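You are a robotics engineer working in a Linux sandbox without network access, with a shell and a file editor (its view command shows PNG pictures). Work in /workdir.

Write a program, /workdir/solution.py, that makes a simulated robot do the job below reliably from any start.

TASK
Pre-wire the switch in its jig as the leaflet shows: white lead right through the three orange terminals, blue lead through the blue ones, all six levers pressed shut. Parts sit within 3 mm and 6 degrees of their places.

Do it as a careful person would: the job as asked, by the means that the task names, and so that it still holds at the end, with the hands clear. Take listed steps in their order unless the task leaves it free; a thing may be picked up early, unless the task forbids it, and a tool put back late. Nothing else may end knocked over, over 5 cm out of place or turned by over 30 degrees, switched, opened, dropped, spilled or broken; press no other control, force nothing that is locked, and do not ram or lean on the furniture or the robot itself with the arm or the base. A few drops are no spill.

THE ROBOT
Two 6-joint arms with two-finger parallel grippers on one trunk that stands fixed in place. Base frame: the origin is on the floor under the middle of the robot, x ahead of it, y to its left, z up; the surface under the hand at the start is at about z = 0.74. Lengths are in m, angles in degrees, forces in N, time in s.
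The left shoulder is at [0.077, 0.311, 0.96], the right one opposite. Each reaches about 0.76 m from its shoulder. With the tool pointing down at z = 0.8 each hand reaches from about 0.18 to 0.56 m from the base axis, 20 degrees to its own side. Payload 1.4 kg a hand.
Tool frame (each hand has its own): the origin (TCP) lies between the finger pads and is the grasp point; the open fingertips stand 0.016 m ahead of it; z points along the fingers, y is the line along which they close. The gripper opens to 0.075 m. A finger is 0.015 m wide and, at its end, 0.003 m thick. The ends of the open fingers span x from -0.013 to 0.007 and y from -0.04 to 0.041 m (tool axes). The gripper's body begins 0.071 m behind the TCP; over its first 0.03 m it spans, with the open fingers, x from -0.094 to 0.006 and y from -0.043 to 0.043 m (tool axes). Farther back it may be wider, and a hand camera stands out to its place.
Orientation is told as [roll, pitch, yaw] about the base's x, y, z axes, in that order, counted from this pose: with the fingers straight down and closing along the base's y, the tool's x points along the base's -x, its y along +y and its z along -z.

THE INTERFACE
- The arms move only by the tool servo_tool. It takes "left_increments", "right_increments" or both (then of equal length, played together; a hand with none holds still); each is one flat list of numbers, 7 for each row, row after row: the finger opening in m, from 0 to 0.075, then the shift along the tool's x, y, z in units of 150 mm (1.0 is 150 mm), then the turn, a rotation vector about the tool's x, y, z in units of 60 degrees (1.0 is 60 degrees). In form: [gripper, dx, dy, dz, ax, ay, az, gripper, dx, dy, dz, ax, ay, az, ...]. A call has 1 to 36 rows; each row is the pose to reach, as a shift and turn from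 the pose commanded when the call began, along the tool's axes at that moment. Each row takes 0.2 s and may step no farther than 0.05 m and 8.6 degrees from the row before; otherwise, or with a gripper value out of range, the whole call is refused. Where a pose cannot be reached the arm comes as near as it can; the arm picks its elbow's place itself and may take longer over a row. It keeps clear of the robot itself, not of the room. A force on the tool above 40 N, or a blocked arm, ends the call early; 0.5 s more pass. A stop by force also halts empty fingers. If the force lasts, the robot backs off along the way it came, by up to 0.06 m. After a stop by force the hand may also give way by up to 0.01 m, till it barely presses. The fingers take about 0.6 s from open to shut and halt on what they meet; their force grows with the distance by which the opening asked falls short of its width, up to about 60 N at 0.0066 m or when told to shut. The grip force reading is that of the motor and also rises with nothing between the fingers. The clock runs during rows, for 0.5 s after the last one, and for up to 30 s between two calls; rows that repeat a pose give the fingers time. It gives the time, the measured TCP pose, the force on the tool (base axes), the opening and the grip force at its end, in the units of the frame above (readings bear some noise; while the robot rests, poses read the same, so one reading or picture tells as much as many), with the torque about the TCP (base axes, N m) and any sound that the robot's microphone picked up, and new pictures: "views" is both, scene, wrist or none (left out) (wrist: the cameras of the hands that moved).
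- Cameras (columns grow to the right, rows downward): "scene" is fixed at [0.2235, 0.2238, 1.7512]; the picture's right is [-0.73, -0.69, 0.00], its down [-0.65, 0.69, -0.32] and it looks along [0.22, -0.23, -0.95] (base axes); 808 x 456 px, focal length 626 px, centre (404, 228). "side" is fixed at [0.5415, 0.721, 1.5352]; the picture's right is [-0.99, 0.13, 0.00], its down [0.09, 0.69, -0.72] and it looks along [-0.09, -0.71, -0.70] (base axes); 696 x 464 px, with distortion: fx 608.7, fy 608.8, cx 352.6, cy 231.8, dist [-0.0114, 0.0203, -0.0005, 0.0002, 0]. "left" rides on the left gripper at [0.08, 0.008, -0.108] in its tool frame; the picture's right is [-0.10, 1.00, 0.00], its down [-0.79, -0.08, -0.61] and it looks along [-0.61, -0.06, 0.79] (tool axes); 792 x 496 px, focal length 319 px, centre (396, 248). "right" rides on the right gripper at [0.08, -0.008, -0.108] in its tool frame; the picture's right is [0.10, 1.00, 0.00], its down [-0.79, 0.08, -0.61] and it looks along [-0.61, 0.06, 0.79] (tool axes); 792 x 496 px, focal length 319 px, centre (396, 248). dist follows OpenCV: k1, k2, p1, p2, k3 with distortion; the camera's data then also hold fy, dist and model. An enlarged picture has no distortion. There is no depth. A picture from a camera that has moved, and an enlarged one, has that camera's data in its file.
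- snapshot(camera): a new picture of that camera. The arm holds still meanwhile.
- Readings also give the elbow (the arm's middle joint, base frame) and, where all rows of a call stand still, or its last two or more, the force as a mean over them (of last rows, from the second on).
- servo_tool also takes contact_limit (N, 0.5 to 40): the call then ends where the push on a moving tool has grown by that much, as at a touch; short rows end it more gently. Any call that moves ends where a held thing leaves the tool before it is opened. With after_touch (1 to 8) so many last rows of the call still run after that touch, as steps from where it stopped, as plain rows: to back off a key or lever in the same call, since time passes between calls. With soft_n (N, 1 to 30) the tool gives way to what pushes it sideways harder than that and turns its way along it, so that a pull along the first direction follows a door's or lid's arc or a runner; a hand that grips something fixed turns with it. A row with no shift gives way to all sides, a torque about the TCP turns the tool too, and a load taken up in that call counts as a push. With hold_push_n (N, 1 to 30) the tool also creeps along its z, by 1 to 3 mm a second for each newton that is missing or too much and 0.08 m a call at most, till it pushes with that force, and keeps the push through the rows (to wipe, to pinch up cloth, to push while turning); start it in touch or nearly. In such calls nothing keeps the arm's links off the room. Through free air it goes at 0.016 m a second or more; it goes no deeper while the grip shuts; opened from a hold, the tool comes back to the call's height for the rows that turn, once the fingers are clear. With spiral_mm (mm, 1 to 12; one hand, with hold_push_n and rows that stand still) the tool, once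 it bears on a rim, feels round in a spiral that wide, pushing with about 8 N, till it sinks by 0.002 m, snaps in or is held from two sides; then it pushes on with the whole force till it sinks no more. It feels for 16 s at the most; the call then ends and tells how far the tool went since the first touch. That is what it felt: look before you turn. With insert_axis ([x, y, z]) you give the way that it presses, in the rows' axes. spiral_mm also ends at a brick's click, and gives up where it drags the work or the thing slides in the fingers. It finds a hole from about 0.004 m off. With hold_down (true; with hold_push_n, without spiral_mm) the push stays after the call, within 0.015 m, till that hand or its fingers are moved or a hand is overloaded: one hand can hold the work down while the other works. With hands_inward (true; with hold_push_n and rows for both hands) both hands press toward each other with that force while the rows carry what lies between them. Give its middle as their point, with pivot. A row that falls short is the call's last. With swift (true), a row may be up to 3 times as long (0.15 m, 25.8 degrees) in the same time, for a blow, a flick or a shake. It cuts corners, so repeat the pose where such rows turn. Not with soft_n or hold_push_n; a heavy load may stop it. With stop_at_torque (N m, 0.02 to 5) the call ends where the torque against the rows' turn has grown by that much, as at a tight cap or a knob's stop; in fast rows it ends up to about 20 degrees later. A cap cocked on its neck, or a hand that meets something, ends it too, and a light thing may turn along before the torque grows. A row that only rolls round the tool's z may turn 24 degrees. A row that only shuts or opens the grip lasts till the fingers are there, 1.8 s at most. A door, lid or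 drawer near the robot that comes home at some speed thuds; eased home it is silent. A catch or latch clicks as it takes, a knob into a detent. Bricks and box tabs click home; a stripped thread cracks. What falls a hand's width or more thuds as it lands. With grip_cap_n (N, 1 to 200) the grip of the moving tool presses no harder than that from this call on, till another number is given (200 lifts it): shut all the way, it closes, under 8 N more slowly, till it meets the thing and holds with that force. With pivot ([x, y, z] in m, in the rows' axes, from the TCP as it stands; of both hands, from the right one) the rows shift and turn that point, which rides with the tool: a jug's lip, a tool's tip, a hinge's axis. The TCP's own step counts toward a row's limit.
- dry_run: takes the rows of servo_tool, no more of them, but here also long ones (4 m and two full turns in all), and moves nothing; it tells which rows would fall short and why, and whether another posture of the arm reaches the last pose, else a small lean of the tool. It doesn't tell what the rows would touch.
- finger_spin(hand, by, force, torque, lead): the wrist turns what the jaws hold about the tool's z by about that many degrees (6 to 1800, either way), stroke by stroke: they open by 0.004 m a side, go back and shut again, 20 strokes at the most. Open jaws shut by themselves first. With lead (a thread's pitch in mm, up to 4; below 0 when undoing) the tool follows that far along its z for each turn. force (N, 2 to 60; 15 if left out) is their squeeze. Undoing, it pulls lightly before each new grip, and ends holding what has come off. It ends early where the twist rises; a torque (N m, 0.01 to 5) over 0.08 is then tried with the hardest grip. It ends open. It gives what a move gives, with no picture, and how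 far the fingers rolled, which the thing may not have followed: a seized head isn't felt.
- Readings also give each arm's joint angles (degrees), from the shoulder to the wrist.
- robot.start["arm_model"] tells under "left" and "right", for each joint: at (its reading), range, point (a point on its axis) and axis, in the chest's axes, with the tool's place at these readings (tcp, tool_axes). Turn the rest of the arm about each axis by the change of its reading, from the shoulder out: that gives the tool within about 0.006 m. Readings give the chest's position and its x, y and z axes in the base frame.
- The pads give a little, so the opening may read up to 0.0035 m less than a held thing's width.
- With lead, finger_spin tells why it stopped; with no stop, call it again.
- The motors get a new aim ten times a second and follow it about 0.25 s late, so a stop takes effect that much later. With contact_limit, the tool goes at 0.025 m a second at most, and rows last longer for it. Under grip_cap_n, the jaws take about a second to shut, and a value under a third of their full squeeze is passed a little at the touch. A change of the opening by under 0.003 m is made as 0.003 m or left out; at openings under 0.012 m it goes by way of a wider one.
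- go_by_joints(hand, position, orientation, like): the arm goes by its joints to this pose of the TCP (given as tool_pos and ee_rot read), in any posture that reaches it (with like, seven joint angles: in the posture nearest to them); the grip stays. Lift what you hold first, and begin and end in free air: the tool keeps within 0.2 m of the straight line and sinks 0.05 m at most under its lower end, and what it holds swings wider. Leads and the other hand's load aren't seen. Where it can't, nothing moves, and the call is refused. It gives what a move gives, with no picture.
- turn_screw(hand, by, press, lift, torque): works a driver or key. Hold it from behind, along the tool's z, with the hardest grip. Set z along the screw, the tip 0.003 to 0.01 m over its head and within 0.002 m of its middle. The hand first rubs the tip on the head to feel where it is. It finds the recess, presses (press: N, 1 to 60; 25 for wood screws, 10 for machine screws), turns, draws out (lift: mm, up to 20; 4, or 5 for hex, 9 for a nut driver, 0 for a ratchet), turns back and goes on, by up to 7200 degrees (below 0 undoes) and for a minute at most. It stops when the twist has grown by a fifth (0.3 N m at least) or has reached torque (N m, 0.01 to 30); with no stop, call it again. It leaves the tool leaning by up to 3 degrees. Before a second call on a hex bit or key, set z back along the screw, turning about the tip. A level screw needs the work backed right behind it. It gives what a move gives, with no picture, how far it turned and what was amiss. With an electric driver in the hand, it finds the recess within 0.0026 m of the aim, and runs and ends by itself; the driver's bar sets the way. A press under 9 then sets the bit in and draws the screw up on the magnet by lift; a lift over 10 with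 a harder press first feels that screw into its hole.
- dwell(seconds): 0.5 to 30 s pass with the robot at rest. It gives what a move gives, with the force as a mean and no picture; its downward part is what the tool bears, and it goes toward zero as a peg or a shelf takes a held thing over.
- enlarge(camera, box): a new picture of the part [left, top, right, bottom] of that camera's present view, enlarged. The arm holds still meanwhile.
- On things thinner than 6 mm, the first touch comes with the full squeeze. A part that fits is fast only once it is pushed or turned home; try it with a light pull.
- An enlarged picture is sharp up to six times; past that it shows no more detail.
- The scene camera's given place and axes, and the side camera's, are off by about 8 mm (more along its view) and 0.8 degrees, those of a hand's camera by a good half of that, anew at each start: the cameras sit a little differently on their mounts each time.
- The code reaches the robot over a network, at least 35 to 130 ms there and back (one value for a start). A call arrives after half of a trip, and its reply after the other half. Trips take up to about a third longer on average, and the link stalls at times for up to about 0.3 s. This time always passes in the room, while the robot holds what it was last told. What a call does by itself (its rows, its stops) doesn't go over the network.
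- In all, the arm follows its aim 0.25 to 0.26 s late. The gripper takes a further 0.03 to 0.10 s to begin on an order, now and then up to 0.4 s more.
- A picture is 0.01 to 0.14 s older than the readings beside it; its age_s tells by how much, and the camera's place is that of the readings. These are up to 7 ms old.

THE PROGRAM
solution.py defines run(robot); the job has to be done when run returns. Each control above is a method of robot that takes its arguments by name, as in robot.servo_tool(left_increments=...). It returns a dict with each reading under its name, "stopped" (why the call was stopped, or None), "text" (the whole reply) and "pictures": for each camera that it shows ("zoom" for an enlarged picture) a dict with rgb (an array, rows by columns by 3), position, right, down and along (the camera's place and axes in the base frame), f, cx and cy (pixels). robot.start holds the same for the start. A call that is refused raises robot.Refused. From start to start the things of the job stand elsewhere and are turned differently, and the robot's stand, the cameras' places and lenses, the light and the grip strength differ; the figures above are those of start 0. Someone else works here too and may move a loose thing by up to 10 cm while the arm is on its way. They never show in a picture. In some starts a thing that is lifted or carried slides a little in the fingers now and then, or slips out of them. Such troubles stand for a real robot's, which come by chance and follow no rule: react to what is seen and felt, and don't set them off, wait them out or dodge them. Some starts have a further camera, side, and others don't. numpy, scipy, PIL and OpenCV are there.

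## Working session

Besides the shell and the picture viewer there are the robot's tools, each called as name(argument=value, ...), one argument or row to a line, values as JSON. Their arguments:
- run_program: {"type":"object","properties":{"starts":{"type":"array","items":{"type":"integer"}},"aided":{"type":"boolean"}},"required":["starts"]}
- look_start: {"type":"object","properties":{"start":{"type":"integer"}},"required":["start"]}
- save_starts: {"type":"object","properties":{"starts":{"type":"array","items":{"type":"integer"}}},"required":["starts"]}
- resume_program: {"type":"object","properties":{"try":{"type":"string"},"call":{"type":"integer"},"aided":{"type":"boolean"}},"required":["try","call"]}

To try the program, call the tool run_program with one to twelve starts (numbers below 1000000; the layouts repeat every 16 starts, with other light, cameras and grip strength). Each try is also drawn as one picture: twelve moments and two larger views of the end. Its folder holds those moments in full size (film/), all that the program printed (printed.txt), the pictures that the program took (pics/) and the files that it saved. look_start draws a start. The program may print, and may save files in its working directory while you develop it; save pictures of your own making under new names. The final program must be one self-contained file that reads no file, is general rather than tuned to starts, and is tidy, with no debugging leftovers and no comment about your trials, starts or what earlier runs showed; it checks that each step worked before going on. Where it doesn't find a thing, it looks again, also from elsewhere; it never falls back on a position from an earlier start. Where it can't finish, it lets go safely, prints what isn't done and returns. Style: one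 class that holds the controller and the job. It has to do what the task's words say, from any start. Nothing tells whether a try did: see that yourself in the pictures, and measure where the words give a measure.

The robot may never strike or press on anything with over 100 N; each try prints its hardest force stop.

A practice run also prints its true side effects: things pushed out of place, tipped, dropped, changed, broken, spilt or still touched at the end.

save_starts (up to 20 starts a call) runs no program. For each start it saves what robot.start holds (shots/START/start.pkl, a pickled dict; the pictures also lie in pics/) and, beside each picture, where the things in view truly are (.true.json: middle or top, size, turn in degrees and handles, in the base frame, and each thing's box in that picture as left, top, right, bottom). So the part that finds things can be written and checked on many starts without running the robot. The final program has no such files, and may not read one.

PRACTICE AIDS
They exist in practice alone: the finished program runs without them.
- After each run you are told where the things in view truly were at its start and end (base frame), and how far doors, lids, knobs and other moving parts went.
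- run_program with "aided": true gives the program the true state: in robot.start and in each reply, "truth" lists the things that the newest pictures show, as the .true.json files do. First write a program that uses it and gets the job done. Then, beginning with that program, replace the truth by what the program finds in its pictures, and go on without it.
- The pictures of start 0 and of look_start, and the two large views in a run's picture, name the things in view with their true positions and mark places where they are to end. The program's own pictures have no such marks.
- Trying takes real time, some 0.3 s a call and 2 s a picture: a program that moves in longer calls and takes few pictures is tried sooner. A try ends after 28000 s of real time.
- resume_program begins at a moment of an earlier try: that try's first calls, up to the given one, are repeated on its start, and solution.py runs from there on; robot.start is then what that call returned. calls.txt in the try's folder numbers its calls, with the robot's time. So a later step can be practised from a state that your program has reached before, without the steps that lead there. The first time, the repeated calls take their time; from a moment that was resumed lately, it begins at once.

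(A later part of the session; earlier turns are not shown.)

```bash
cd /workdir && ls && wc -l src/*.py dev/*.py dev/*.sh && cat src/d_job.py
```

```text
build.sh
dev
mont.py
pics
runs
shots
solution.py
src
src_v4
src_v5
start0
   265 src/a_geometry.py
   157 src/b_vision.py
   388 src/c_control.py
   471 src/d_job.py
    11 dev/an1.py
    13 dev/an3.py
    16 dev/an5.py
    34 dev/ba1.py
    17 dev/ba2.py
    46 dev/ba3.py
    15 dev/ba4.py
     9 dev/ba5.py
    91 dev/base0.py
    16 dev/cal1.py
    25 dev/cal2.py
    21 dev/data.py
    47 dev/dims.py
    39 dev/dims2.py
    23 dev/dims3.py
    46 dev/dims4.py
    28 dev/fing.py
    43 dev/fing2.py
    20 dev/fing3.py
     4 dev/full.py
    29 dev/lev.py
    30 dev/lev2.py
    22 dev/off.py
    40 dev/paints.py
    18 dev/reach.py
    31 dev/stage.py
    18 dev/stiff.py
    16 dev/t_search.py
   176 dev/vis0.py
    94 dev/wrap.py
    14 dev/x1.py
    35 dev/x10.py
     8 dev/x11.py
    11 dev/x12.py
    16 dev/x13.py
    21 dev/x2.py
    16 dev/x3.py
    31 dev/x4.py
    15 dev/x5.py
     8 dev/x6.py
    26 dev/x7.py
    26 dev/x8.py
    37 dev/x9.py
     3 dev/show.sh
     2 dev/sum.sh
  2588 total

    # ------------------------------------------------------------ finding the things

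    def identify(self, view, name, near, reach, height=None):
        """Finds name, turned any way, within reach of the point near: level at this height, or lying anyhow."""
        view.T, shape, others = self.where(view.camera), self.shape(name), self.others(name)
        rise, tilt = (20, 10) if height is None else (.7, .7 if name in SIDES else .2)
        doubt = sigmas(30, 30, rise, 0 if name in SIDES else tilt, tilt, 10)
        level = pose((*near[:2], BENCH_Z + (SEAT if height is None else height)))
        starts = search(view, shape, level, reach, np.arange(0, 360, 4) * DEG, CELLS[name], 2 + 2 * (height is None))
        spread = np.diag(doubt ** 2 + sigmas(0, 0, 8, 2, 2, 0) ** 2)
        fits = [(fit(view, shape, T, others, spread, T), T) for T in starts + [T @ yawed(np.pi) for T in starts]]
        found, T = max(fits, key=lambda pair: pair[0].share)
        if found.share > 0.5:
            self.enter(name, None, T, doubt)
            if self.measure(view, name, [found.T], 0.5):
                self.known.add(name)
        return name in self.known

    def find(self, name, near):
        """Looks for name round the point near, then all over the bench: with the scene camera, then from the hands."""
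        self.known.discard(name)
        self.map_clutter()
        grid = sorted(product((0.36, 0.52), np.arange(-0.36, 0.37, 0.18)), key=lambda spot: norm(spot - near[:2]))
        for camera in ('scene', *HANDS):
            for spot in [np.r_[spot, BENCH_Z] for spot in (near[:2], *grid)]:
                if camera in HANDS and not self.face(camera, spot, self.bearing(camera, spot), 60, 0.3):
                    continue
                view = self.picture(camera, [spot], 0.17)
                if self.identify(view, name, spot, 0.11, None if name in LOOSE else 0) and self.confirm(name):
                    return
                self.known.discard(name)
            if camera in HANDS:
                self.park(camera)
        raise Mishap(f'the {name} is nowhere to be seen')

    def confirm(self, name):
        """Looks at name aslant from the hands, which also tells how high and how level it lies."""
        middle, sightings = self.where(name)[:3, 3], 0
        for elevation, hand in product((40, 60), HANDS if middle[1] > 0 else HANDS[::-1]):
            bearing = self.bearing(hand, middle)
            if name in SIDES:
                bearing += np.clip((heading(self.where(name)) / DEG - bearing) % 180 - 90, -50, 50)
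            if sightings < 2 and self.face(hand, middle, bearing, elevation, 0.24):
                sightings += self.measure(self.look(hand, name, margin=0.04), name, least=0.5)
                self.park(hand)
        return sightings > 0

    def map_clutter(self):
        """Notes how far each spot of the bench is from things that are no part of this job."""
        view, cell = self.picture('scene'), 4 * MM
        grid, odds = overhead(view, np.array([0.54, 0.04, BENCH_Z]), (65, 115), cell)
        ours = np.isfinite(cast(self.others(None), view.T[:3, 3], grid.reshape(-1, 3))[0]).reshape(grid.shape[:2])
        taken = (odds[..., BENCH] + odds[..., DARK] < 0.25) & ~binary_dilation(ours, iterations=4)
        taken = binary_opening(taken, np.ones((2, 2)))
        taken |= binary_closing(taken, iterations=3)
        unseen = odds.max(-1) < 0.2
        self.clutter = Record(origin=grid[0, 0, :2], cell=cell, low=distance_transform_edt(~(taken | unseen)) * cell,
                              tall=(distance_transform_edt(~taken) - distance_transform_edt(taken)) * cell)

    def survey(self):
        """Finds the things where they should lie at first, and learns how the cameras and arms really stand."""
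        for hand in HANDS:
            self.fingers(hand, WIDE)
            self.measure(self.look(hand, hand, margin=0.012), hand)
        view = self.picture('scene')
        for name in ('jig', 'rack', 'switch'):
            for T in search(view, self.shape(name), pose(MIDDLE), (0.2, 0.42), np.arange(0, 360, 10) * DEG):
                if name not in self.known:
                    self.identify(self.picture('scene', carry(T, self.shape(name).points), 0.06), name, T[:3, 3], 0.06, 0)
        for name in ('jig', 'rack'):
            if name not in self.known:
                self.find(name, MIDDLE)
        view = self.look('scene', 'rack', margin=0.03)
        for name in SIDES:
            self.identify(view, name, self.where('rack')[:3, 3], 0.035, NOTCH)
        for hand in HANDS:
            jig = self.where('jig')[:3, 3]
            if self.face(hand, jig, self.bearing(hand, jig), 55, 0.28):
                self.spot(self.look(hand, 'jig', margin=0.05), 'jig', 0.05)
                self.park(hand)
        self.surveyed = True

    def take_stock(self):
        """Empties and parks the hands and makes sure of where each thing is."""
        self.clear_hands()
        if not self.surveyed:
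            self.survey()
        for name in LOOSE:
            view = self.look('scene', name, margin=0.03) if name in self.known else None
            if view is None or not self.measure(view, name, least=0.5):
                self.find(name, self.where(name if name in self.frames else 'rack' if name in SIDES else 'jig')[:3, 3])
            elif name == 'switch':
                self.read_levers(view)
            if name in SIDES and self.frames[name].parent != 'switch' and self.inside(name, ENTERED):
                self.attach(name, 'switch', np.zeros(6))
        self.map_clutter()

    # ------------------------------------------------------------ picking and placing

    def grasps(self, name, final):
        """(cost, the tool's pose in the thing's frame) for each way to hold it; final ones serve for the job itself."""
        if name == 'switch':
            return [(lean / 20 + (yaw % 180) / 300, fingertips((0, 0, 13), yaw, lean))
                    for yaw in (0, 90, 180, 270) for lean in (0, 15, 30)]
        ways = product((33, 43), [180], [0]) if final else product((33, 45, 18, 3, -20), (0, 180), (0, 20))
        return [(abs(hold - 33) / 20 + lean / 10 + abs(roll) / 8, pose(turn=(roll * DEG, 0, 0)) @ fingertips((hold, 0, -4), yaw, lean))
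                for hold, yaw, lean in ways for roll in (0, -15, 15)]

    def effort(self, hand, name, T):
        """How awkward it is to open or shut the fingers on name with the hand at T; infinite if it cannot be done."""
        cost = self.strain(hand, T)
        if cost == np.inf or posture(self.arms[hand], raised(T, 0.05)) is None:
            return np.inf
        openings = np.linspace(*JAWS[name], 3) / MM
        return cost + 20 * any(collides(hand_model(round(gap)), backed(T, 0.004), self.things(name)) for gap in openings)

    def destination(self, hand, name, grasp, goals, limit=np.inf):
        """The cost and the easiest of the (cost, pose) goals for name held so, if one is under the limit."""
        best = (limit, None)
        for extra, goal in goals:
            if extra < best[0]:
                best = min(best, (extra + self.effort(hand, name, goal @ grasp), goal), key=lambda option: option[0])
        return best

    def plan(self, name, start, goals, final):
        """The easiest hand and grasp to take name from start to one of the goals."""
        best = Record(cost=np.inf, goals=goals, final=final)
        for (cost, grasp), hand in product(sorted(self.grasps(name, final), key=lambda option: option[0]), HANDS):
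            cost += self.effort(hand, name, start @ grasp) if cost < best.cost else 0
            if cost < best.cost:
                extra, goal = self.destination(hand, name, grasp, goals, best.cost - cost)
                if goal is not None:
                    best.cost, best.hand, best.grasp = cost + extra, hand, grasp
        return best

    def laybys(self, name, goals):
        """(cost, pose) of places on the bare bench in front of the jig from which name can be brought to a goal."""
        taken = np.vstack([carry(T, shape.points) for shape, T in self.things(name)])
        spots = np.array([(x, y, BENCH_Z + REST[name]) for x in (0.36, 0.32) for y in np.arange(-0.2, 0.21, 0.04)])
        room = np.minimum(norm(spots[:, None, :2] - taken[:, :2], axis=2).min(1), self.clutter_at(spots)[0])
        chosen = spots[np.argsort(np.abs(spots[:, 1]) - spots[:, 0] - 10 * np.minimum(room, 0.075))[:2]]
        poses = [pose(spot) @ yawed(yaw * DEG) for spot in chosen for yaw in range(0, 360, 45)]
        return sorted([(DETOUR + self.plan(name, T, goals, True).cost, T) for T in poses], key=lambda option: option[0])

    def route(self, name):
        """A plan straight to the thing's place or, where that is too awkward, to a spot from which it is easy."""
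        start, goals = self.where(name), self.places(name)
        plan = self.plan(name, start, goals, True)
        if plan.cost > DETOUR and self.frames[name].parent != 'switch':
            plan = min(plan, self.plan(name, start, self.laybys(name, goals), False), key=lambda option: option.cost)
        if plan.cost == np.inf:
            raise Mishap(f'the {name} is out of reach')
        return plan

    def choose(self, name, hand, goals):
        """The easiest of the goals for name as it now lies in the hand."""
        goal = self.destination(hand, name, inv(self.frames[name].T), goals)[1]
        if goal is None:
            raise Mishap(f'the {name} lies badly in the fingers')
        return goal

    def pick(self, name, hand, grasp):
        """Shuts the fingers on name, after two looks at it on the way down."""
        self.park(OTHER[hand])
        self.fingers(hand, JAWS[name][1])
        hovers = [backed(self.where(name) @ grasp, distance) for distance in (0.09, 0.07, 0.055, 0.04)]
        self.travel(hand, next((T for T in hovers if posture(self.arms[hand], T) is not None), raised(self.where(name) @ grasp, 0.05)))
        self.loosen(name, sigmas(4, 0, 0, 0, 0, 0) if self.frames[name].parent == 'switch' else sigmas(4, 4, 0, 0, 0, 4))
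        if self.spot(self.look(hand, name, margin=0.03), name, 0.02):
            self.move(hand, backed(self.where(name) @ grasp, 0.04))
            if self.measure(self.look(hand, name), name, least=0.5):
                self.move(hand, self.where(name) @ grasp, 0.006)
                if apart(self.where(hand), self.where(name) @ grasp)[0] > 0.009 or self.fingers(hand, 0) < JAWS[name][0]:
                    raise Mishap(f'the fingers got no hold of the {name}')
                self.attach(name, hand, sigmas(1.5, 1.5, 1, 2, 2, 2))
                if name in SIDES:
                    self.square_lead(name, hand)
                return
        raise Mishap(f'the {name} is not where it was')

    def square_lead(self, name, hand):
        """The pads have pushed the lead into the plane between them."""
        T = self.frames[name].T
        along = T[:3, 0] * [1, 0, 1] / norm(T[[0, 2], 0])
        across = np.array([0, np.sign(T[1, 1]), 0])
        self.enter(name, hand, framed([along, across, np.cross(along, across)], T[:3, 3] * [1, 0, 1]), sigmas(2, .5, 2, 0, 2, .7))

    def lift(self, name, hand):
        self.move(hand, raised(self.where(hand), 0.04))
        if self.arms[hand].opening < JAWS[name][0]:
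            raise Mishap(f'the {name} has slipped out')
        if name == 'switch':
            self.measure(self.look(hand, name), name)

    def put(self, name, hand, goals):
        """Sets name down at the easiest of the goals and lets go."""
        goal = inv(self.where('jig')) @ self.choose(name, hand, goals)

        def over(height):
            return raised(self.where('jig') @ goal, height) @ inv(self.frames[name].T)

        self.travel(hand, over(0.04))
        if name == 'switch':
            for height in (0.04, 0.018):
                self.move(hand, over(height), 0.005)
                view = self.look(hand, name, 'jig')
                self.measure(view, 'jig')
                self.loosen(name, sigmas(1, 1, 1, 2, 2, 2))
                self.measure(view, name)
            self.settle(hand, over(0.04), over(0.018), 'jig', (1.3, 1.3, 4))
        self.move(hand, over(-0.003), 0.005, False)
        self.attach(name, 'jig', sigmas(1, 1, 1, 1, 1, 1))
        if name in SIDES:
            self.enter(name, 'jig', goal, sigmas(5, 5, .7, 0, .7, 5))
        self.fingers(hand, JAWS[name][1])
        self.move(hand, backed(self.where(hand), 0.07))
        view = self.look(hand, name, 'jig')
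        self.measure(view, 'jig')
        if not self.measure(view, name, least=0.5):
            raise Mishap(f'the {name} is not where it was put')

    def release(self, name, hand):
        """Lets go of a lead that is far enough in the terminals to stay there."""
        self.attach(name, 'switch', sigmas(1, .5, .5, 0, 1, 1))
        self.move(hand, self.where(hand), free=False)
        self.fingers(hand, 0.014)
        self.move(hand, backed(self.where(hand), 0.04))

    def clear_hands(self):
        """Puts down what a hand still holds, and parks both."""
        for hand in sorted(HANDS, key=lambda hand: self.load(hand) is not None):
            name = self.load(hand)
            if name and self.fingers(hand, 0) < JAWS[name][0]:
                self.attach(name, None, np.zeros(6))
                self.known.discard(name)
            elif name in SIDES and self.inside(name, 25):
                self.release(name, hand)
            elif name:
                if name in SIDES and self.inside(name, -3):
                    self.move(hand, self.where(name) @ pose((0.035, 0, 0)) @ inv(self.frames[name].T), 0.005, False)
                self.put(name, hand, self.laybys(name, self.places(name)))
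            if self.arms[hand].grip == 0:
                self.fingers(hand, np.clip(self.arms[hand].opening + 0.005, 0.015, WIDE))
            self.park(hand)

    # ------------------------------------------------------------ the switch and the leads

    def home(self, name, roll=0):
        """The lead's place in the switch's frame."""
        return pose(np.array(HOME) * [1, SIDES[name], 1] * MM, (roll * DEG, 0, 0))

    def places(self, name):
        """(cost, pose) of the ways in which name may end."""
        if name == 'switch':
            return [(0, self.where('jig') @ pose((0, 0, SEAT)))]
        return [(roll / 15, self.where('switch') @ self.home(name, roll)) for roll in (0, 10, 20, 30)]

    def seated(self):
        miss = twist(pose((0, 0, -SEAT)) @ self.seen_from('jig', 'switch'))
        return (np.abs(miss) < sigmas(5, 5, 3, 4, 4, 9)).all()

    def tip(self, name):
        """Where the lead's tip is (mm): how deep in the terminals, and how far beside and above their axis."""
        x, y, z = carry(inv(self.home(name)) @ self.seen_from('switch', name), (-58 * MM, 0, 0)) / MM
        return np.array([STROKE - 58 - x, y, z])

    def inside(self, name, depth):
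        return depth < self.tip(name)[0] < STROKE + 8 and norm(self.tip(name)[1:]) < 4

    def threaded(self, name):
        clamped = not all(self.levers[SIDES[name], x] for x in BLOCKS)
        return self.frames[name].parent == 'switch' and self.inside(name, THROUGH - 5 * clamped)

    def seat_switch(self):
        plan = self.route('switch')
        self.pick('switch', plan.hand, plan.grasp)
        self.lift('switch', plan.hand)
        self.put('switch', plan.hand, self.places('switch') if plan.final else plan.goals)

    def feeding(self, name, home, depth, beside=0, above=0):
        """The hand's pose with the tip of its lead this deep in the terminals and this far off their axis (mm)."""
        return self.where('switch') @ pose(np.array([STROKE - depth, beside, above]) * MM) @ home @ inv(self.frames[name].T)

    def watch(self, name, hand, home, viewpoints=(None, *VIEWPOINTS)):
        """Measures the hand against the jig with its own camera, and the lead from the side with the other's."""
        self.measure(self.look(hand, 'jig'), 'jig')
        mouth, bearing = carry(self.where('switch'), home[:3, 3]), heading(self.where('switch')) / DEG
        sweep = self.line(hand, [self.feeding(name, home, depth) for depth in (-30, STROKE + 20)], 0.03)
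        for point in viewpoints:
            if point is None or self.face(OTHER[hand], mouth, bearing + point[0], point[1], 0.3, sweep):
                view = self.look(OTHER[hand], 'jig', name, margin=0.01)
                if all([self.measure(view, thing) for thing in ('jig', 'switch', name)]):
                    return True
        return False

    def line_up(self, name, hand, home, aim):
        """Brings the lead's tip before the first mouth."""
        for attempt in range(6):
            self.stroke(hand, self.feeding(name, home, -26, *aim), self.feeding(name, home, -2.5, *aim))
            if self.watch(name, hand, home) and norm(self.tip(name)[1:] - aim) < 0.9 + 0.2 * attempt:
                return
        raise Mishap(f'the {name} lead does not come in line')

    def feed(self, name, hand, home, aim):
        """Pushes the lead on, terminal by terminal. Where it catches, draws it back a little and returns False."""
        for depth in (12, 30, 46, 62):
            if depth > self.tip(name)[0] + 4:
                self.move(hand, self.feeding(name, home, depth, *aim), 0.005, False)
                self.loosen(name, sigmas(1, .5, .5, 0, 1, 1))
                self.loosen('switch', sigmas(1, .3, .3, .3, .3, .3))
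                self.watch(name, hand, home, [None] if depth > 30 else [None, *VIEWPOINTS])
                if not self.inside(name, min(depth - 5, THROUGH + 1)):
                    self.move(hand, self.feeding(name, home, self.tip(name)[0] - 11, *aim), 0.005, False)
                    return False
        return True

    def thread(self, name):
        if not all(self.levers[SIDES[name], x] for x in BLOCKS):
            raise Mishap(f'a shut lever bars the way of the {name} lead')
        begun, plan = self.frames[name].parent == 'switch', self.route(name)
        hand = plan.hand
        self.pick(name, hand, plan.grasp)
        if not begun:
            self.lift(name, hand)
        if not plan.final:
            return self.put(name, hand, plan.goals)
        home = inv(self.where('switch')) @ self.choose(name, hand, self.places(name))
        if not begun:
            self.travel(hand, self.feeding(name, home, -30, above=22))
        if not (self.watch(name, hand, home, VIEWPOINTS) or begun):
            raise Mishap(f'the {name} lead cannot be seen in the hand')
        if self.effort(hand, name, self.feeding(name, home, STROKE)) > 15:
            raise Mishap(f'the {name} lead lies badly in the fingers')
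        for aim in AIMS:
            if not self.inside(name, ENTERED):
                self.line_up(name, hand, home, aim)
            if self.feed(name, hand, home, aim):
                self.release(name, hand)
                view = self.look(OTHER[hand], 'jig', name, margin=0.005)
                for thing in ('jig', 'switch', name):
                    self.measure(view, thing)
                return
        raise Mishap(f'the {name} lead keeps catching')

    # ------------------------------------------------------------ the levers

    def pinch(self, lever, lean, turned=0, away=0):
        """The tool's pose that holds the lever by its edges, turned so many degrees toward shut, or so many mm away."""
        point = on_lever(*lever, LEVER_OPEN - turned, (0, 14.7, 0)) + away * np.array([0, -.5, .87])
        return self.where('switch') @ fingertips(point, 90, lean - lever[0] * turned) @ pose(TIP - PINCH)

    def plan_levers(self, side):
        """The hand, its first lean and its turn (degrees) that best take this side's levers past their dead centre."""
        options = []
        for hand, least, turn in product(HANDS, range(4, 32, 2), (40, 38, 36)):
            lean = least + turn * (side > 0)
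            poses = [self.pinch((side, x), lean, turned) for x in BLOCKS[::2] for turned in (0, turn)]
            cost = (40 - turn) / 3 + (max(least + turn - 50, 0) / 8) ** 2
            options.append((cost + max(self.strain(hand, T) for T in poses), hand, lean, turn))
        if min(options)[0] == np.inf:
            raise Mishap('the levers are out of reach')
        return min(options)[1:]

    def read_levers(self, view):
        """Notes of each lever whether the view shows it open or shut, where it tells."""
        eye, T, others = view.T[:3, 3], self.where('switch'), self.others('switch')
        for lever in LEVERS:
            blade, paint = box((-3, 0, 3), np.arange(6, 17), [0]), ORANGE if lever[0] > 0 else BLUE
            points = carry(T, np.vstack([on_lever(*lever, angle, blade) for angle in (0, LEVER_OPEN)]) * MM)
            shapes = [switch_model(tuple({**self.levers, lever: angle}.values())) for angle in (0, LEVER_OPEN)]
            if_shut, if_open = (cast([(shape, T), *others], eye, points)[1] == paint for shape in shapes)
            rgb = sample(view, project(view, points)[None])[0]
            hues, shown = np.diff(np.log(rgb + 4)), paint_odds(view, rgb)[:, paint] > 0.5
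            if (if_shut & if_open).any():
                shown |= norm(hues - np.median(hues[if_shut & if_open], 0), axis=1) < 0.25
            votes = (shown == if_shut)[if_shut != if_open]
            if len(votes) > 5 and not 0.5 < votes.mean() < 0.75:
                self.levers[lever] = 0 if votes.mean() > 0.5 else LEVER_OPEN

    def review(self, hand):
        """Looks at the switch in its jig, at its levers and at the leads in it."""
        view = self.look(hand, 'jig', margin=0.02)
        self.measure(view, 'jig')
        self.loosen('switch', sigmas(1, 1, .2, .2, .2, 1))
        if not self.measure(view, 'switch', least=0.5):
            raise Mishap('the switch is not where it was')
        self.read_levers(view)
        for name in SIDES:
            if self.frames[name].parent == 'switch':
                self.loosen(name, sigmas(1, 0, 0, 0, 0, 0))
                if not self.measure(view, name):
                    raise Mishap(f'the {name} lead is not where it was')

    def press(self, hand, lever, lean, turn):
        """Pinches the lever and, bearing down on it, turns it past its dead centre, from where it snaps shut."""
        def line_up():
            self.settle(hand, self.pinch(lever, lean, away=35), self.pinch(lever, lean, away=13), 'switch', (1, 2, 2))

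        line_up()
        view = self.look(hand, 'jig')
        self.measure(view, 'jig')
        self.measure(view, 'switch')
        line_up()
        self.move(hand, self.pinch(lever, lean), 0.004, False)
        if apart(self.where(hand), self.pinch(lever, lean))[0] < 0.004 and 0.008 < self.fingers(hand, 0) < 0.012:
            error = inv(self.pinch(lever, lean)) @ self.where(hand)
            arc = self.line(hand, [self.pinch(lever, lean, turned) @ error for turned in np.linspace(0, turn, 25)])
            easing = np.interp(np.linspace(0, turn, len(arc)), (22, 34, 40), (1, .45, .3))
            shares = [.25, .5, .75, 1, 1, *easing, .25, .15, .04, .04]
            force = self.where('switch')[:3, :3] @ (HOLD_DOWN * [1, lever[0], 1])
            self.push(hand, arc[:1] * 5 + arc + arc[-1:] * 4, np.outer(shares, force))
            self.levers[lever] = 0
        else:
            turn = 0
        self.fingers(hand, 0.015)
        self.move(hand, self.pinch(lever, lean, turn, 35), free=False)

    def shut_levers(self, name):
        side = SIDES[name]
        hand, lean, turn = self.plan_levers(side)
        self.park(OTHER[hand])
        self.fingers(hand, 0.015)
        vantage = self.pinch((side, 0), lean - turn * (side > 0) + 6, away=50)
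        self.travel(hand, vantage)
        self.review(hand)
        for _ in range(5):
            remaining = [(side, x) for x in BLOCKS if self.levers[side, x]]
            if not (remaining and self.seated() and self.threaded(name)):
                return
            self.press(hand, remaining[-1], lean, turn)
            self.move(hand, vantage)
            self.review(hand)

    # ------------------------------------------------------------ the whole job

    def undone(self):
        """(words, action) for each step of the leaflet that is not done, in their order."""
        steps = [] if 'switch' in self.known and self.seated() else [('seat the switch in the jig', self.seat_switch)]
        for name, side in SIDES.items():
            if not (self.known >= {'switch', name} and self.threaded(name)):
                steps.append((f'thread the {name} lead', partial(self.thread, name)))
            if any(self.levers[side, x] for x in BLOCKS):
                steps.append((f'shut the levers on the {name} lead', partial(self.shut_levers, name)))
        return steps

    def attempt(self, action):
        try:
            action()
        except (Mishap, self.robot.Refused) as mishap:
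            print('Mishap:', mishap)
            return False
        return True

    def work(self):
        """Goes through the leaflet; after each step or mishap it takes stock and goes on from what it finds."""
        for _ in range(ROUNDS):
            if self.attempt(self.take_stock):
                if not self.undone():
                    return
                self.attempt(self.undone()[0][1])
        if not self.attempt(self.clear_hands):
            for hand in HANDS:
                self.attempt(partial(self.fingers, hand, WIDE))
                self.attempt(partial(self.park, hand))
        for words, _ in self.undone():
            print('Not done:', words)


def run(robot):
    Wiring(robot).work()
```

```bash
cd /workdir && cat src/a_geometry.py src/b_vision.py
```

```text
"""Pre-wires the triple switch: seats it in its jig, threads both leads and shuts the six levers.

Things are found by laying solid models over the pictures. One Kalman filter keeps their poses together with
the errors of the joint readings and of the cameras' mounts. Models are in mm, all else in m and radians.
A model's x points to the dotted end (a lead's: to its tail), its y to the orange side.
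"""
from functools import lru_cache, partial
from itertools import product
from types import SimpleNamespace as Record

import cv2
import numpy as np
from numpy.linalg import inv, norm, solve
from scipy.ndimage import binary_closing, binary_dilation, binary_opening, distance_transform_edt, uniform_filter1d
from scipy.spatial import ConvexHull
from scipy.spatial.transform import Rotation

MM, DEG = 0.001, np.pi / 180
BENCH_Z = 0.74
MIDDLE = np.array([0.46, 0, BENCH_Z])   # of the bench's part that the hands reach
ROUNDS = 24                             # steps and recoveries before the job is given up
HANDS = ('left', 'right')
OTHER = {'left': 'right', 'right': 'left'}
JOINTS = [0, 1, 3, 4, 5, 6]             # the readings list one fixed joint more
WIDE = 0.075                            # full opening of the fingers
SHUT = -0.002                           # the pads give: true opening where it reads 0
TIP = np.array([2, 0, 16]) * MM         # middle of the fingertips in the tool's frame
SIGHT = np.array([-0.4, 0, 0.917])      # a hand camera's line of sight that passes clear of its fingers
LOW_Z, SAFE_Z = BENCH_Z + 0.075, BENCH_Z + 0.135    # the TCP travels this high: with a load over bare bench, and else
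CLUTTER_HEIGHT, LEAFLET_LEAN = 0.09, 20 * DEG
ROW_UNITS = np.repeat([0.15, 60 * DEG], 3)
PLAY = np.array([.53, 1.3, .8, .65, .67, .68]) * DEG    # first guess of how far friction holds each joint back
OFFSETS = np.array([.9, .9, .9, 3.5, 2, 2.5]) * DEG     # how far the joint readings may be off
RUN_UP = 1.2 * DEG                      # a joint that has slid this far stops where it is told to
STIFFNESS = np.array([80, 80, 80, 10, 10, 10])      # of the joints, N m a radian
MARGINS = np.array([[8, -8], [8, -8], [33, -8], [7, -7], [8, -8], [7, -7]])     # kept from the joints' limits
STRAIGHT = 30 * DEG                     # the elbow is never stretched beyond this
DRIFT = 0.1 * DEG                       # change of the joint readings' errors over a radian of travel
DETOUR = 5                              # what setting a thing down for a new grasp costs in planning
PINCH = np.array([3, 0, 12]) * MM       # the point between the pads that holds a lever
HOLD_DOWN = 14 * np.array([0, -.46, -.89])      # N on an orange lever that keep the switch flat in its jig
LOOSE = ('switch', 'white', 'blue')
THINGS = ('jig', 'rack', *LOOSE)
JAWS = {'switch': (0.04, WIDE), 'white': (0.001, 0.016), 'blue': (0.001, 0.016)}     # least opening in a hold, opening before
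CELLS = {'jig': 2 * MM, 'rack': 2 * MM, 'switch': 2 * MM, 'white': MM, 'blue': MM}       # grain of the search
SEAT, NOTCH = 18 * MM, 25 * MM          # heights of the switch in the jig and of the leads in the rack
REST = {'switch': 0, 'white': 1.6 * MM, 'blue': 1.6 * MM}       # their heights on the bare bench
HOME, STROKE = (31, 11, 22.5), 54.4     # in the switch: where a lead's middle ends, and how deep its tip then is
ENTERED, THROUGH = 7, 52                # depths (mm) at which a lead's tip is in the first terminal, and through the last
AIMS = ((0, .3), (0, .8), (.7, .3), (-.7, .3), (0, -.3), (0, 1.3))      # mm beside and above a mouth's axis, in turn
VIEWPOINTS = ((70, 32), (60, 45), (100, 35))    # bearing against the switch and elevation from which a lead is watched
FIT_NOISE = np.repeat([0.15 * MM, 0.12 * DEG], 3)

BENCH, WOOD, PALE, ORANGE, BLUE, COPPER, DARK = range(7)
# For each paint, mean and spread of log(r/g), log(b/g) and log(g), taken against the bench's colour.
PAINTS = np.array([[.01, -.01, -.15, .04, .055, .35], [.39, -.5, -.15, .07, .15, .4], [.11, .05, .2, .04, .05, .3],
                   [.72, -.55, -.4, .13, .22, .35], [-.57, .48, -.15, .22, .2, .35], [.46, -.2, -.03, .17, .12, .35],
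                   [.12, .04, -.8, .055, .07, .25]])


# ---------------------------------------------------------------- poses and kinematics

def pose(shift=(0, 0, 0), turn=(0, 0, 0)):
    T = np.eye(4)
    T[:3, :3], T[:3, 3] = cv2.Rodrigues(np.array(turn, float))[0], shift
    return T


def yawed(angle):
    return pose(turn=(0, 0, angle))


def pitched(angle):
    return pose(turn=(0, angle, 0))


def framed(axes, origin):
    """The pose with these three axes, which need not be quite square."""
    return pose(origin, cv2.Rodrigues(np.array(axes, float).T.copy())[0].ravel())


def twist(T):
    return np.r_[T[:3, 3], cv2.Rodrigues(T[:3, :3].copy())[0].ravel()]


def carry(T, points):
    return np.asarray(points, float) @ T[:3, :3].T + T[:3, 3]


def adjoint(T):
    R = T[:3, :3]
    return np.block([[R, np.cross(T[:3, 3], R.T).T], [np.zeros((3, 3)), R]])


def heading(T):
    return np.arctan2(T[1, 0], T[0, 0])


def apart(A, B):
    """Distance and angle between two poses."""
    d = twist(inv(A) @ B)
    return norm(d[:3]), norm(d[3:])


def raised(T, height):
    return pose((0, 0, height)) @ T


DOWN = pitched(np.pi)                   # the tool's axes when it points down at yaw 0


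def forward(arm, q):
    """The tool's pose at the joint angles q, with a point on and the direction of each joint's axis."""
    T, points, axes = arm.stand.T, [], []
    for point, axis, angle in zip(arm.points, arm.axes, q - arm.zero):
        points.append(carry(T, point))
        axes.append(T[:3, :3] @ axis)
        step = pose(turn=axis * angle)
        step[:3, 3] = point - step[:3, :3] @ point
        T = T @ step
    return T @ arm.tool, np.array(points), np.array(axes)


def jacobian(points, axes, at):
    return np.c_[np.cross(axes, at - points), axes].T


def inverse(arm, goal, q):
    """The joint angles near q that bring the tool to goal, or None."""
    for _ in range(30):
        T, points, axes = forward(arm, q)
        miss = np.r_[goal[:3, 3] - T[:3, 3], twist(goal @ inv(T))[3:]]
        if np.abs(miss).max() < 2e-5:
            return (q + np.pi) % (2 * np.pi) - np.pi
        J = jacobian(points, axes, T[:3, 3])
        step = solve(J.T @ J + 1e-5 * np.eye(6), J.T @ miss)
        q = q + step / max(1, np.abs(step).max() / 0.5)
    return None


def posture(arm, goal):
    """The joint angles for goal, if the arm gets there well within its limits; else None."""
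    wrist = carry(inv(arm.stand.T) @ goal, (-0.044, 0, -0.24)) - arm.points[0]
    if norm(wrist) > 0.56:
        return None
    swing = np.arctan2(wrist[1], wrist[0]) - np.arctan2(*(arm.points[3] - arm.points[0])[1::-1])
    q = np.array([arm.zero[0] + swing * arm.axes[0, 2], .6, 1.4, 1, np.pi / 2, 0])
    T, _, axes = forward(arm, q)
    q[5] = np.arctan2(np.cross(T[:3, 1], goal[:3, 1]) @ axes[5], T[:3, 1] @ goal[:3, 1])
    q = inverse(arm, goal, q)
    return q if q is not None and (q > arm.limits[:, 0]).all() and (q < arm.limits[:, 1]).all() else None


# ---------------------------------------------------------------- solid models

def box(xs, ys, zs):
    return np.array(list(product(xs, ys, zs)), float)


def peg(x, y, radius, zs, sides=16):
    angles = np.arange(sides) * 2 * np.pi / sides
    return np.array([(x + radius * np.cos(a), y + radius * np.sin(a), z) for a in angles for z in zs])


def model(solids, gap=1.5):
    """Faces of the (corners, paint) convex solids, and points along their edges."""
    planes, edge = [], []
    for corners, paint in solids:
        faces = ConvexHull(corners).equations
        faces = faces[np.unique(faces.round(4), axis=0, return_index=True)[1]]
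        planes.append(faces * [1, 1, 1, MM])
        on = np.abs(corners @ faces[:, :3].T + faces[:, 3]) < 1e-3
        for i, j in zip(*np.nonzero(np.triu(on.astype(int) @ on.T >= 2, 1))):
            span, normals = corners[j] - corners[i], faces[on[i] & on[j]][:2, :3]
            count, along = int(np.ceil(norm(span) / gap)), span / norm(span)
            edge += [((corners[i] + span * (k + .5) / count) * MM, along, normals, paint) for k in range(count)]
    points, tangents, normals, edge_paints = map(np.array, zip(*edge))
    return Record(planes=planes, corners=[corners * MM for corners, _ in solids], paints=[p for _, p in solids],
                  points=points, tangents=tangents, normals=normals, edge_paints=edge_paints)


def encloses(shape, points):
    return any((points @ faces[:, :3].T + faces[:, 3] < 0).all(1).any() for faces in shape.planes)


def collides(shape, T, others):
    return any(encloses(shape, carry(inv(T) @ P, other.points)) or encloses(other, carry(inv(P) @ T, shape.points))
               for other, P in others)


LEVER_OPEN, LEVER_LENGTH, PIVOT_Y, PIVOT_Z = 60, 17.6, 4.9, 29
BLOCKS = (-19.5, 0, 19.5)
SIDES = {'white': 1, 'blue': -1}
LEVERS = [(side, x) for side in (1, -1) for x in BLOCKS]


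def on_lever(side, x, degrees, points):
    """Points given across, along and above a lever, in the switch's frame."""
    return carry(pose((x, PIVOT_Y, PIVOT_Z), (degrees * DEG, 0, 0)), points) * [1, side, 1]


def lever_solid(side, x, degrees):
    return on_lever(side, x, degrees, box((-5.3, 5.3), (-2, LEVER_LENGTH), (-1.1, 1.3))), ORANGE if side > 0 else BLUE


@lru_cache(None)
def switch_model(angles):
    plate = np.vstack([box((-50, 50), (-16, 16), (4.2, 9.2)), box((-38, 38), (-29, 29), (4.2, 9.2))])
    blocks = [(box((x - 8, x + 8), (-21, 21), (9.2, 27.5)), PALE) for x in BLOCKS]
    return model([(plate, PALE)] + blocks + [lever_solid(*lever, a) for lever, a in zip(LEVERS, angles)])


@lru_cache(None)
def hand_model(opening):
    """The fingers at this opening (mm) and the gripper's body; only the fingers' ends are true to shape."""
    cuts = [box(xs, ys, [z]) for z, xs, ys in (
        (16, (5.2, -1.9), (0, 1.5)), (15, (7, -4.6), (0, 2.7)), (-2, (7, -19.9), (0, 5.7)),
        (-12, (7, -28.8), (.8, 7.5)), (-28, (7, -43.2), (1.5, 14)), (-71, (7, -94), (3, 22)))]
    pieces = [np.vstack(cuts[a:b]) + [0, opening / 2, 0] for a, b in ((0, 3), (2, 4), (3, 5), (4, 6))]
    body = [box((-94, 7), (-56, 56), (-71, -100)), box((-90, 2), (-45, 45), (-100, -250))]
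    hand = model([(V, DARK) for V in [V * [1, side, 1] for V in pieces for side in (1, -1)] + body], 1)
    keep = hand.points[:, 2] > -20 * MM
    for field in ('points', 'tangents', 'normals', 'edge_paints'):
        setattr(hand, field, getattr(hand, field)[keep])
    return hand


def jig_model():
    solids = [(box((-79.6, 79.6), (-51.6, 51.6), (0, 18)), WOOD)]
    solids += [(peg(70, 11 * side, 5.6, (18, 18.2)), paint) for side, paint in ((1, PALE), (-1, BLUE))]
    solids += [(box((52 * end, 61.1 * end), (-13, 13), (18, 30.6)), WOOD) for end in (1, -1)]
    for end, side in product((1, -1), (1, -1)):
        solids += [(peg(70 * end, 42.15 * side, 3.1, (18, 20)), PALE),
                   (box((20 * end, 37 * end), (32.7 * side, 39 * side), (18, 30.6)), WOOD)]
    return model(solids)


def rack_model():
    solids = [(box((-61.6, 61.6), (-41.5, 41.5), (0, 6)), WOOD)] + [(peg(x, 0, 2.8, (6, 8.2)), PALE) for x in (-12, 12)]
    walls = [((-22, 22), (-16, 16)), ((22, 42), (28, 42)), ((-42, -22), (-42, -28))]
    for xs, (foot, top) in product(((-40, -32), (46, 54)), walls):
        solids.append((np.vstack([box(xs, foot, (6, 23)), box(xs, top, [29])]), WOOD))
    return model(solids)


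def lead_model(paint):
    return model([(peg(0, 0, 1.6, (-4, 58), 12)[:, [2, 0, 1]], paint),
                  (peg(0, 0, .95, (-58, -4), 8)[:, [2, 0, 1]], COPPER)], 1)


# Balls (x, y, z, radius) in the tool's frame that enclose the hand above its fingertips, and its camera.
HAND_BALLS = np.array([[-20, 0, -25, 22], [-45, 0, -50, 25], [-72, 28, -85, 28], [-72, -28, -85, 28],
                       [-15, 28, -85, 28], [-15, -28, -85, 28], [-44, 0, -140, 50], [-44, 0, -210, 60],
                       [40, 0, -120, 20], [88, 0, -118, 28]]) * MM


def arm_balls(arm, q):
    T, points, _ = forward(arm, q)
    links = np.vstack([np.linspace(points[1], points[2], 5), np.linspace(points[2], points[3], 6), points[4]])
    return np.vstack([links, carry(T, HAND_BALLS[:, :3])]), np.r_[np.full(len(links), 0.045), HAND_BALLS[:, 3]]


def gap_between(these, those):
    return (norm(these[0][:, None] - those[0], axis=2) - these[1][:, None] - those[1]).min()


# ---------------------------------------------------------------- pictures

def bench_colour(rgb, usual=(112, 130, 118)):
    """The colour of the green bench in this picture, if enough of it shows."""
    some = cv2.blur(rgb, (3, 3))[::3, ::3].reshape(-1, 3) + 4.
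    red, blue = np.log(some[:, 0] / some[:, 1]), np.log(some[:, 2] / some[:, 1])
    green = (red + blue < -.14) & (-.45 < red) & (red < -.02) & (-.35 < blue) & (blue < .12) & (some[:, 1] > 50)
    return np.median(some[green], 0) if green.mean() > 0.03 else np.array(usual, float)


def project(view, points):
    local = carry(inv(view.T), points)
    return local[..., :2] / np.maximum(local[..., 2:], 0.01) * view.f + view.centre


def paint_odds(view, rgb):
    """For each colour in rgb, the probability of each paint."""
    logs = np.log((rgb + 4) / view.bench)
    traits = np.stack([logs[..., 0] - logs[..., 1], logs[..., 2] - logs[..., 1], logs[..., 1]], -1)
    miss = (traits[..., None, :] - PAINTS[:, :3]) / PAINTS[:, 3:]
    odds = (1 + (miss ** 2).sum(-1) / 6) ** -4.5 / PAINTS[:, 3:].prod(1)
    return odds / odds.sum(-1, keepdims=True)


def sample(view, pixels):
    return cv2.remap(view.rgb, pixels.astype(np.float32), None, cv2.INTER_LINEAR, borderMode=cv2.BORDER_REPLICATE)


def cast(things, eye, points):
    """Where (1 is at the point) and on what paint the rays from eye through the points first meet a thing."""
    nearest, paints = np.full(len(points), np.inf), np.full(len(points), BENCH)
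    for shape, T in things:
        origin, rays = carry(inv(T), eye), (points - eye) @ T[:3, :3]
        for faces, paint in zip(shape.planes, shape.paints):
            rate = faces[:, :3] @ rays.T
            at = -(faces[:, :3] @ origin + faces[:, 3])[:, None] / np.where(rate == 0, 1e-12, rate)
            enter, leave = np.where(rate < 0, at, -np.inf).max(0), np.where(rate >= 0, at, np.inf).min(0)
            hit = (enter < leave) & (enter > 0) & (enter < nearest)
            nearest[hit], paints[hit] = enter[hit], paint
    return nearest, paints


def outline(view, shape, T, others):
    """The edge points of the shape that this view should show between two paints."""
    eye, points = view.T[:3, 3], carry(T, shape.points)
    rays, pixels, normals = points - eye, project(view, points), shape.normals @ T[:3, :3].T
    rim = np.einsum('nkj,nj->nk', normals, rays).prod(1) < 0
    index = np.nonzero(rim & (pixels > 3).all(1) & (pixels < np.array(view.rgb.shape[1::-1]) - 4).all(1))[0]
    points, rays = points[index], rays[index]
    out = np.cross(rays, shape.tangents[index] @ T[:3, :3].T)
    out *= (np.sign((out * normals[index].sum(1)).sum(1)) / norm(out, axis=1))[:, None]
    things, depth = [(shape, T), *others], norm(rays, axis=1)
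    at_inner, inner = cast(things, eye, points - out * 0.01 * MM)
    at_outer, outer = cast(things, eye, points + out * 0.3 * MM)
    keep = (inner == shape.edge_paints[index]) & (inner != outer)
    keep &= (at_inner > 1 - 1.5 * MM / depth) & (at_outer > 1 - 3 * MM / depth)
    across = out[keep] @ view.T[:3, :2]
    return Record(points=shape.points[index[keep]], pixels=pixels[index[keep]], inner=inner[keep], outer=outer[keep],
                  across=across / norm(across, axis=1, keepdims=True))


def match(view, edge, reach):
    """How far across the outline (pixels) the picture shows each of its edges, and how surely (0 to 1)."""
    steps, rows = np.arange(-reach - 4, reach + 5), np.arange(len(edge.pixels))
    grid = edge.pixels[:, None] + steps[:, None] * edge.across[:, None]
    rgb = sum(sample(view, grid + k * edge.across[:, None, ::-1] * [1.2, -1.2]) for k in (-1, 0, 1)) / 3
    odds = uniform_filter1d(paint_odds(view, rgb), 3, axis=1)
    inner, outer = odds[rows, :, edge.inner], odds[rows, :, edge.outer]
    outer = outer + (1 - inner - outer) * np.where(edge.outer == BENCH, .4, .1)[:, None]
    likely = np.sqrt((inner[:, 1:-7] + .003) * (outer[:, 7:-1] + .003))
    slope = norm(rgb[:, 2:] - rgb[:, :-2], axis=2)
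    best = (likely * np.sqrt(slope[:, 3:-3]) * np.exp(-.5 * (steps[4:-4] / reach) ** 2)).argmax(1)
    peak = best + 2 + np.argmax([slope[rows, best + k] for k in (2, 3, 4)], 0)
    before, top, after = (slope[rows, peak + k] for k in (-1, 0, 1))
    nudge = np.clip((before - after) / (2 * np.minimum(before - 2 * top + after, -1e-3)), -.7, .7)
    return steps[peak + 1] + nudge, np.clip(likely[rows, best] * 2 - .3, 0, 1) * np.clip(top / 20, 0, 1)


def fit(view, shape, T, others, spread, start=None):
    """Lays the shape over the picture. T is the expected pose and spread its covariance; start is a better guess."""
    expected, hold = T, inv(spread)
    scale = view.f / norm(T[:3, 3] - view.T[:3, 3])
    doubt = np.sqrt(np.diag(spread)[:3].max()) + 0.04 * np.sqrt(np.diag(spread)[4:].max())
    reach = np.clip(2.5 * doubt, 3 * MM, 8 * MM) * scale
    if start is not None:
        T, reach = start, 4 * MM * scale
    for reach in [int(r) for r in reach / 2. ** np.arange(5) if r > 4] + [3, 3]:
        edge = outline(view, shape, T, others)
        if len(edge.pixels) < 12:
            return Record(T=expected, share=0, count=0, outlined=False)
        offset, sure = match(view, edge, reach)
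        seen = edge.pixels + offset[:, None] * edge.across
        for width in np.maximum(reach / np.array([1, 2, 3, 4]), 1):
            M = inv(view.T) @ T
            local = carry(M, edge.points)
            miss = ((seen - project(view, carry(T, edge.points))) * edge.across).sum(1)
            pull = np.c_[edge.across, -(edge.across * local[:, :2]).sum(1) / local[:, 2]] * view.f / local[:, 2:]
            J = np.c_[pull @ M[:3, :3], np.cross(edge.points, pull @ M[:3, :3])]
            weight = sure / (1 + (miss / width) ** 2) ** 2 / (2 * width) ** 2
            info = J.T @ (J * weight[:, None])
            step = solve(info + hold, J.T @ (weight * miss) - hold @ twist(inv(expected) @ T))
            T = T @ pose(step[:3], step[3:])
    good = (sure > .3) & (np.abs(miss) < max(1.5, 0.35 * MM * scale))
    return Record(T=T, info=info, share=good.mean(), count=good.sum(), outlined=True)


def guess(view, shape, T, others, spread):
    """Of many poses drawn round T with this covariance, the one whose outline shows best."""
    edge, random = outline(view, shape, T, others), np.random.default_rng(0)
    some, scale = slice(None, None, len(edge.points) // 100 + 1), MM * view.f / norm(T[:3, 3] - view.T[:3, 3])
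    odds = cv2.GaussianBlur(paint_odds(view, view.rgb[::2, ::2]).astype(np.float32), (0, 0), max(scale / 3, .5))
    draws = np.zeros((1, 6))
    for shrink in (1, .4, .2, .1):
        draws = np.resize(draws[:30], (3000, 6)) + random.multivariate_normal(np.zeros(6), spread, 3000) * shrink
        points = edge.points[some] @ Rotation.from_rotvec(draws[:, 3:]).as_matrix().transpose(0, 2, 1) + draws[:, None, :3]
        pixels = project(view, carry(T, points)) + np.multiply.outer([-1, 2.5], edge.across[some] * scale)[:, None]
        column, row = np.moveaxis(np.clip(pixels / 2 + .5, 0, np.array(odds.shape[1::-1]) - 1).astype(int), -1, 0)
        inside, outside = odds[row, column, edge.inner[some]]
        draws = draws[np.argsort((outside - inside).sum(1) + .3 * (draws @ inv(spread) * draws).sum(1))]
    return T @ pose(*draws[0].reshape(2, 3))


def overhead(view, middle, cells, cell):
    """The picture spread on a level grid round middle: the grid's points and the odds of each paint there."""
    x, y = np.meshgrid(*(np.arange(-n, n + 1) * cell for n in cells))
    grid = np.dstack([x, y, 0 * x]) + middle
    pixels = project(view, grid)
    inside = ((pixels > 0) & (pixels < view.rgb.shape[1::-1])).all(-1, keepdims=True)
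    return grid, np.where(inside, paint_odds(view, sample(view, pixels)), 1 / len(PAINTS)).astype(np.float32)


def search(view, shape, T, reach, turns, cell=2 * MM, count=3):
    """The poses, slid by up to reach and turned about the vertical from T, where the shape's paints fit best."""
    eye, origin = view.T[:3, 3], T[:3, 3]
    level = np.mean([carry(T, V)[:, 2].max() for V in shape.corners])
    half = int(norm(np.vstack(shape.corners), axis=1).max() / cell * 1.25) + 6
    cells = np.ceil(np.broadcast_to(reach, 2) / cell).astype(int)
    odds = cv2.GaussianBlur(overhead(view, np.r_[origin[:2], level], cells + half, cell)[1], (0, 0), .7)
    poses, scores = [pose(origin) @ yawed(a) @ pose(-origin) @ T for a in turns], []
    for Q in poses:
        drawn = np.zeros((2 * half + 1,) * 2, np.uint8)
        for V, paint in sorted(zip([carry(Q, V) for V in shape.corners], shape.paints), key=lambda s: s[0][:, 2].max()):
            flat = eye[:2] + (V[:, :2] - eye[:2]) * (level - eye[2]) / (V[:, 2:] - eye[2])
            hull = cv2.convexHull((((flat - origin[:2]) / cell + half) * 16).astype(np.int32))
            cv2.fillConvexPoly(drawn, hull, paint, cv2.LINE_8, 4)
        ring = (cv2.dilate(drawn, np.ones((9, 9))) > 0) & (cv2.dilate(drawn, np.ones((3, 3))) == 0)
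        layers = [(odds[..., p].copy(), drawn == p) for p in np.unique(drawn)[1:]] + [(1 - odds[..., shape.paints[0]], ring)]
        means = [cv2.matchTemplate(layer, (mask / mask.sum()).astype(np.float32), cv2.TM_CCORR) for layer, mask in layers]
        scores.append(np.mean(np.log(np.clip(means + means[-1:] * 2, 0, 1) + .02), 0))
    best, turn, found = np.max(scores, 0), np.argmax(scores, 0), []
    for _ in range(count):
        row, column = np.unravel_index(best.argmax(), best.shape)
        found.append(pose(np.r_[(np.array([column, row]) - cells) * cell, 0]) @ poses[turn[row, column]])
        cv2.circle(best, (int(column), int(row)), int(0.02 / cell), -9, -1)
    return found
```

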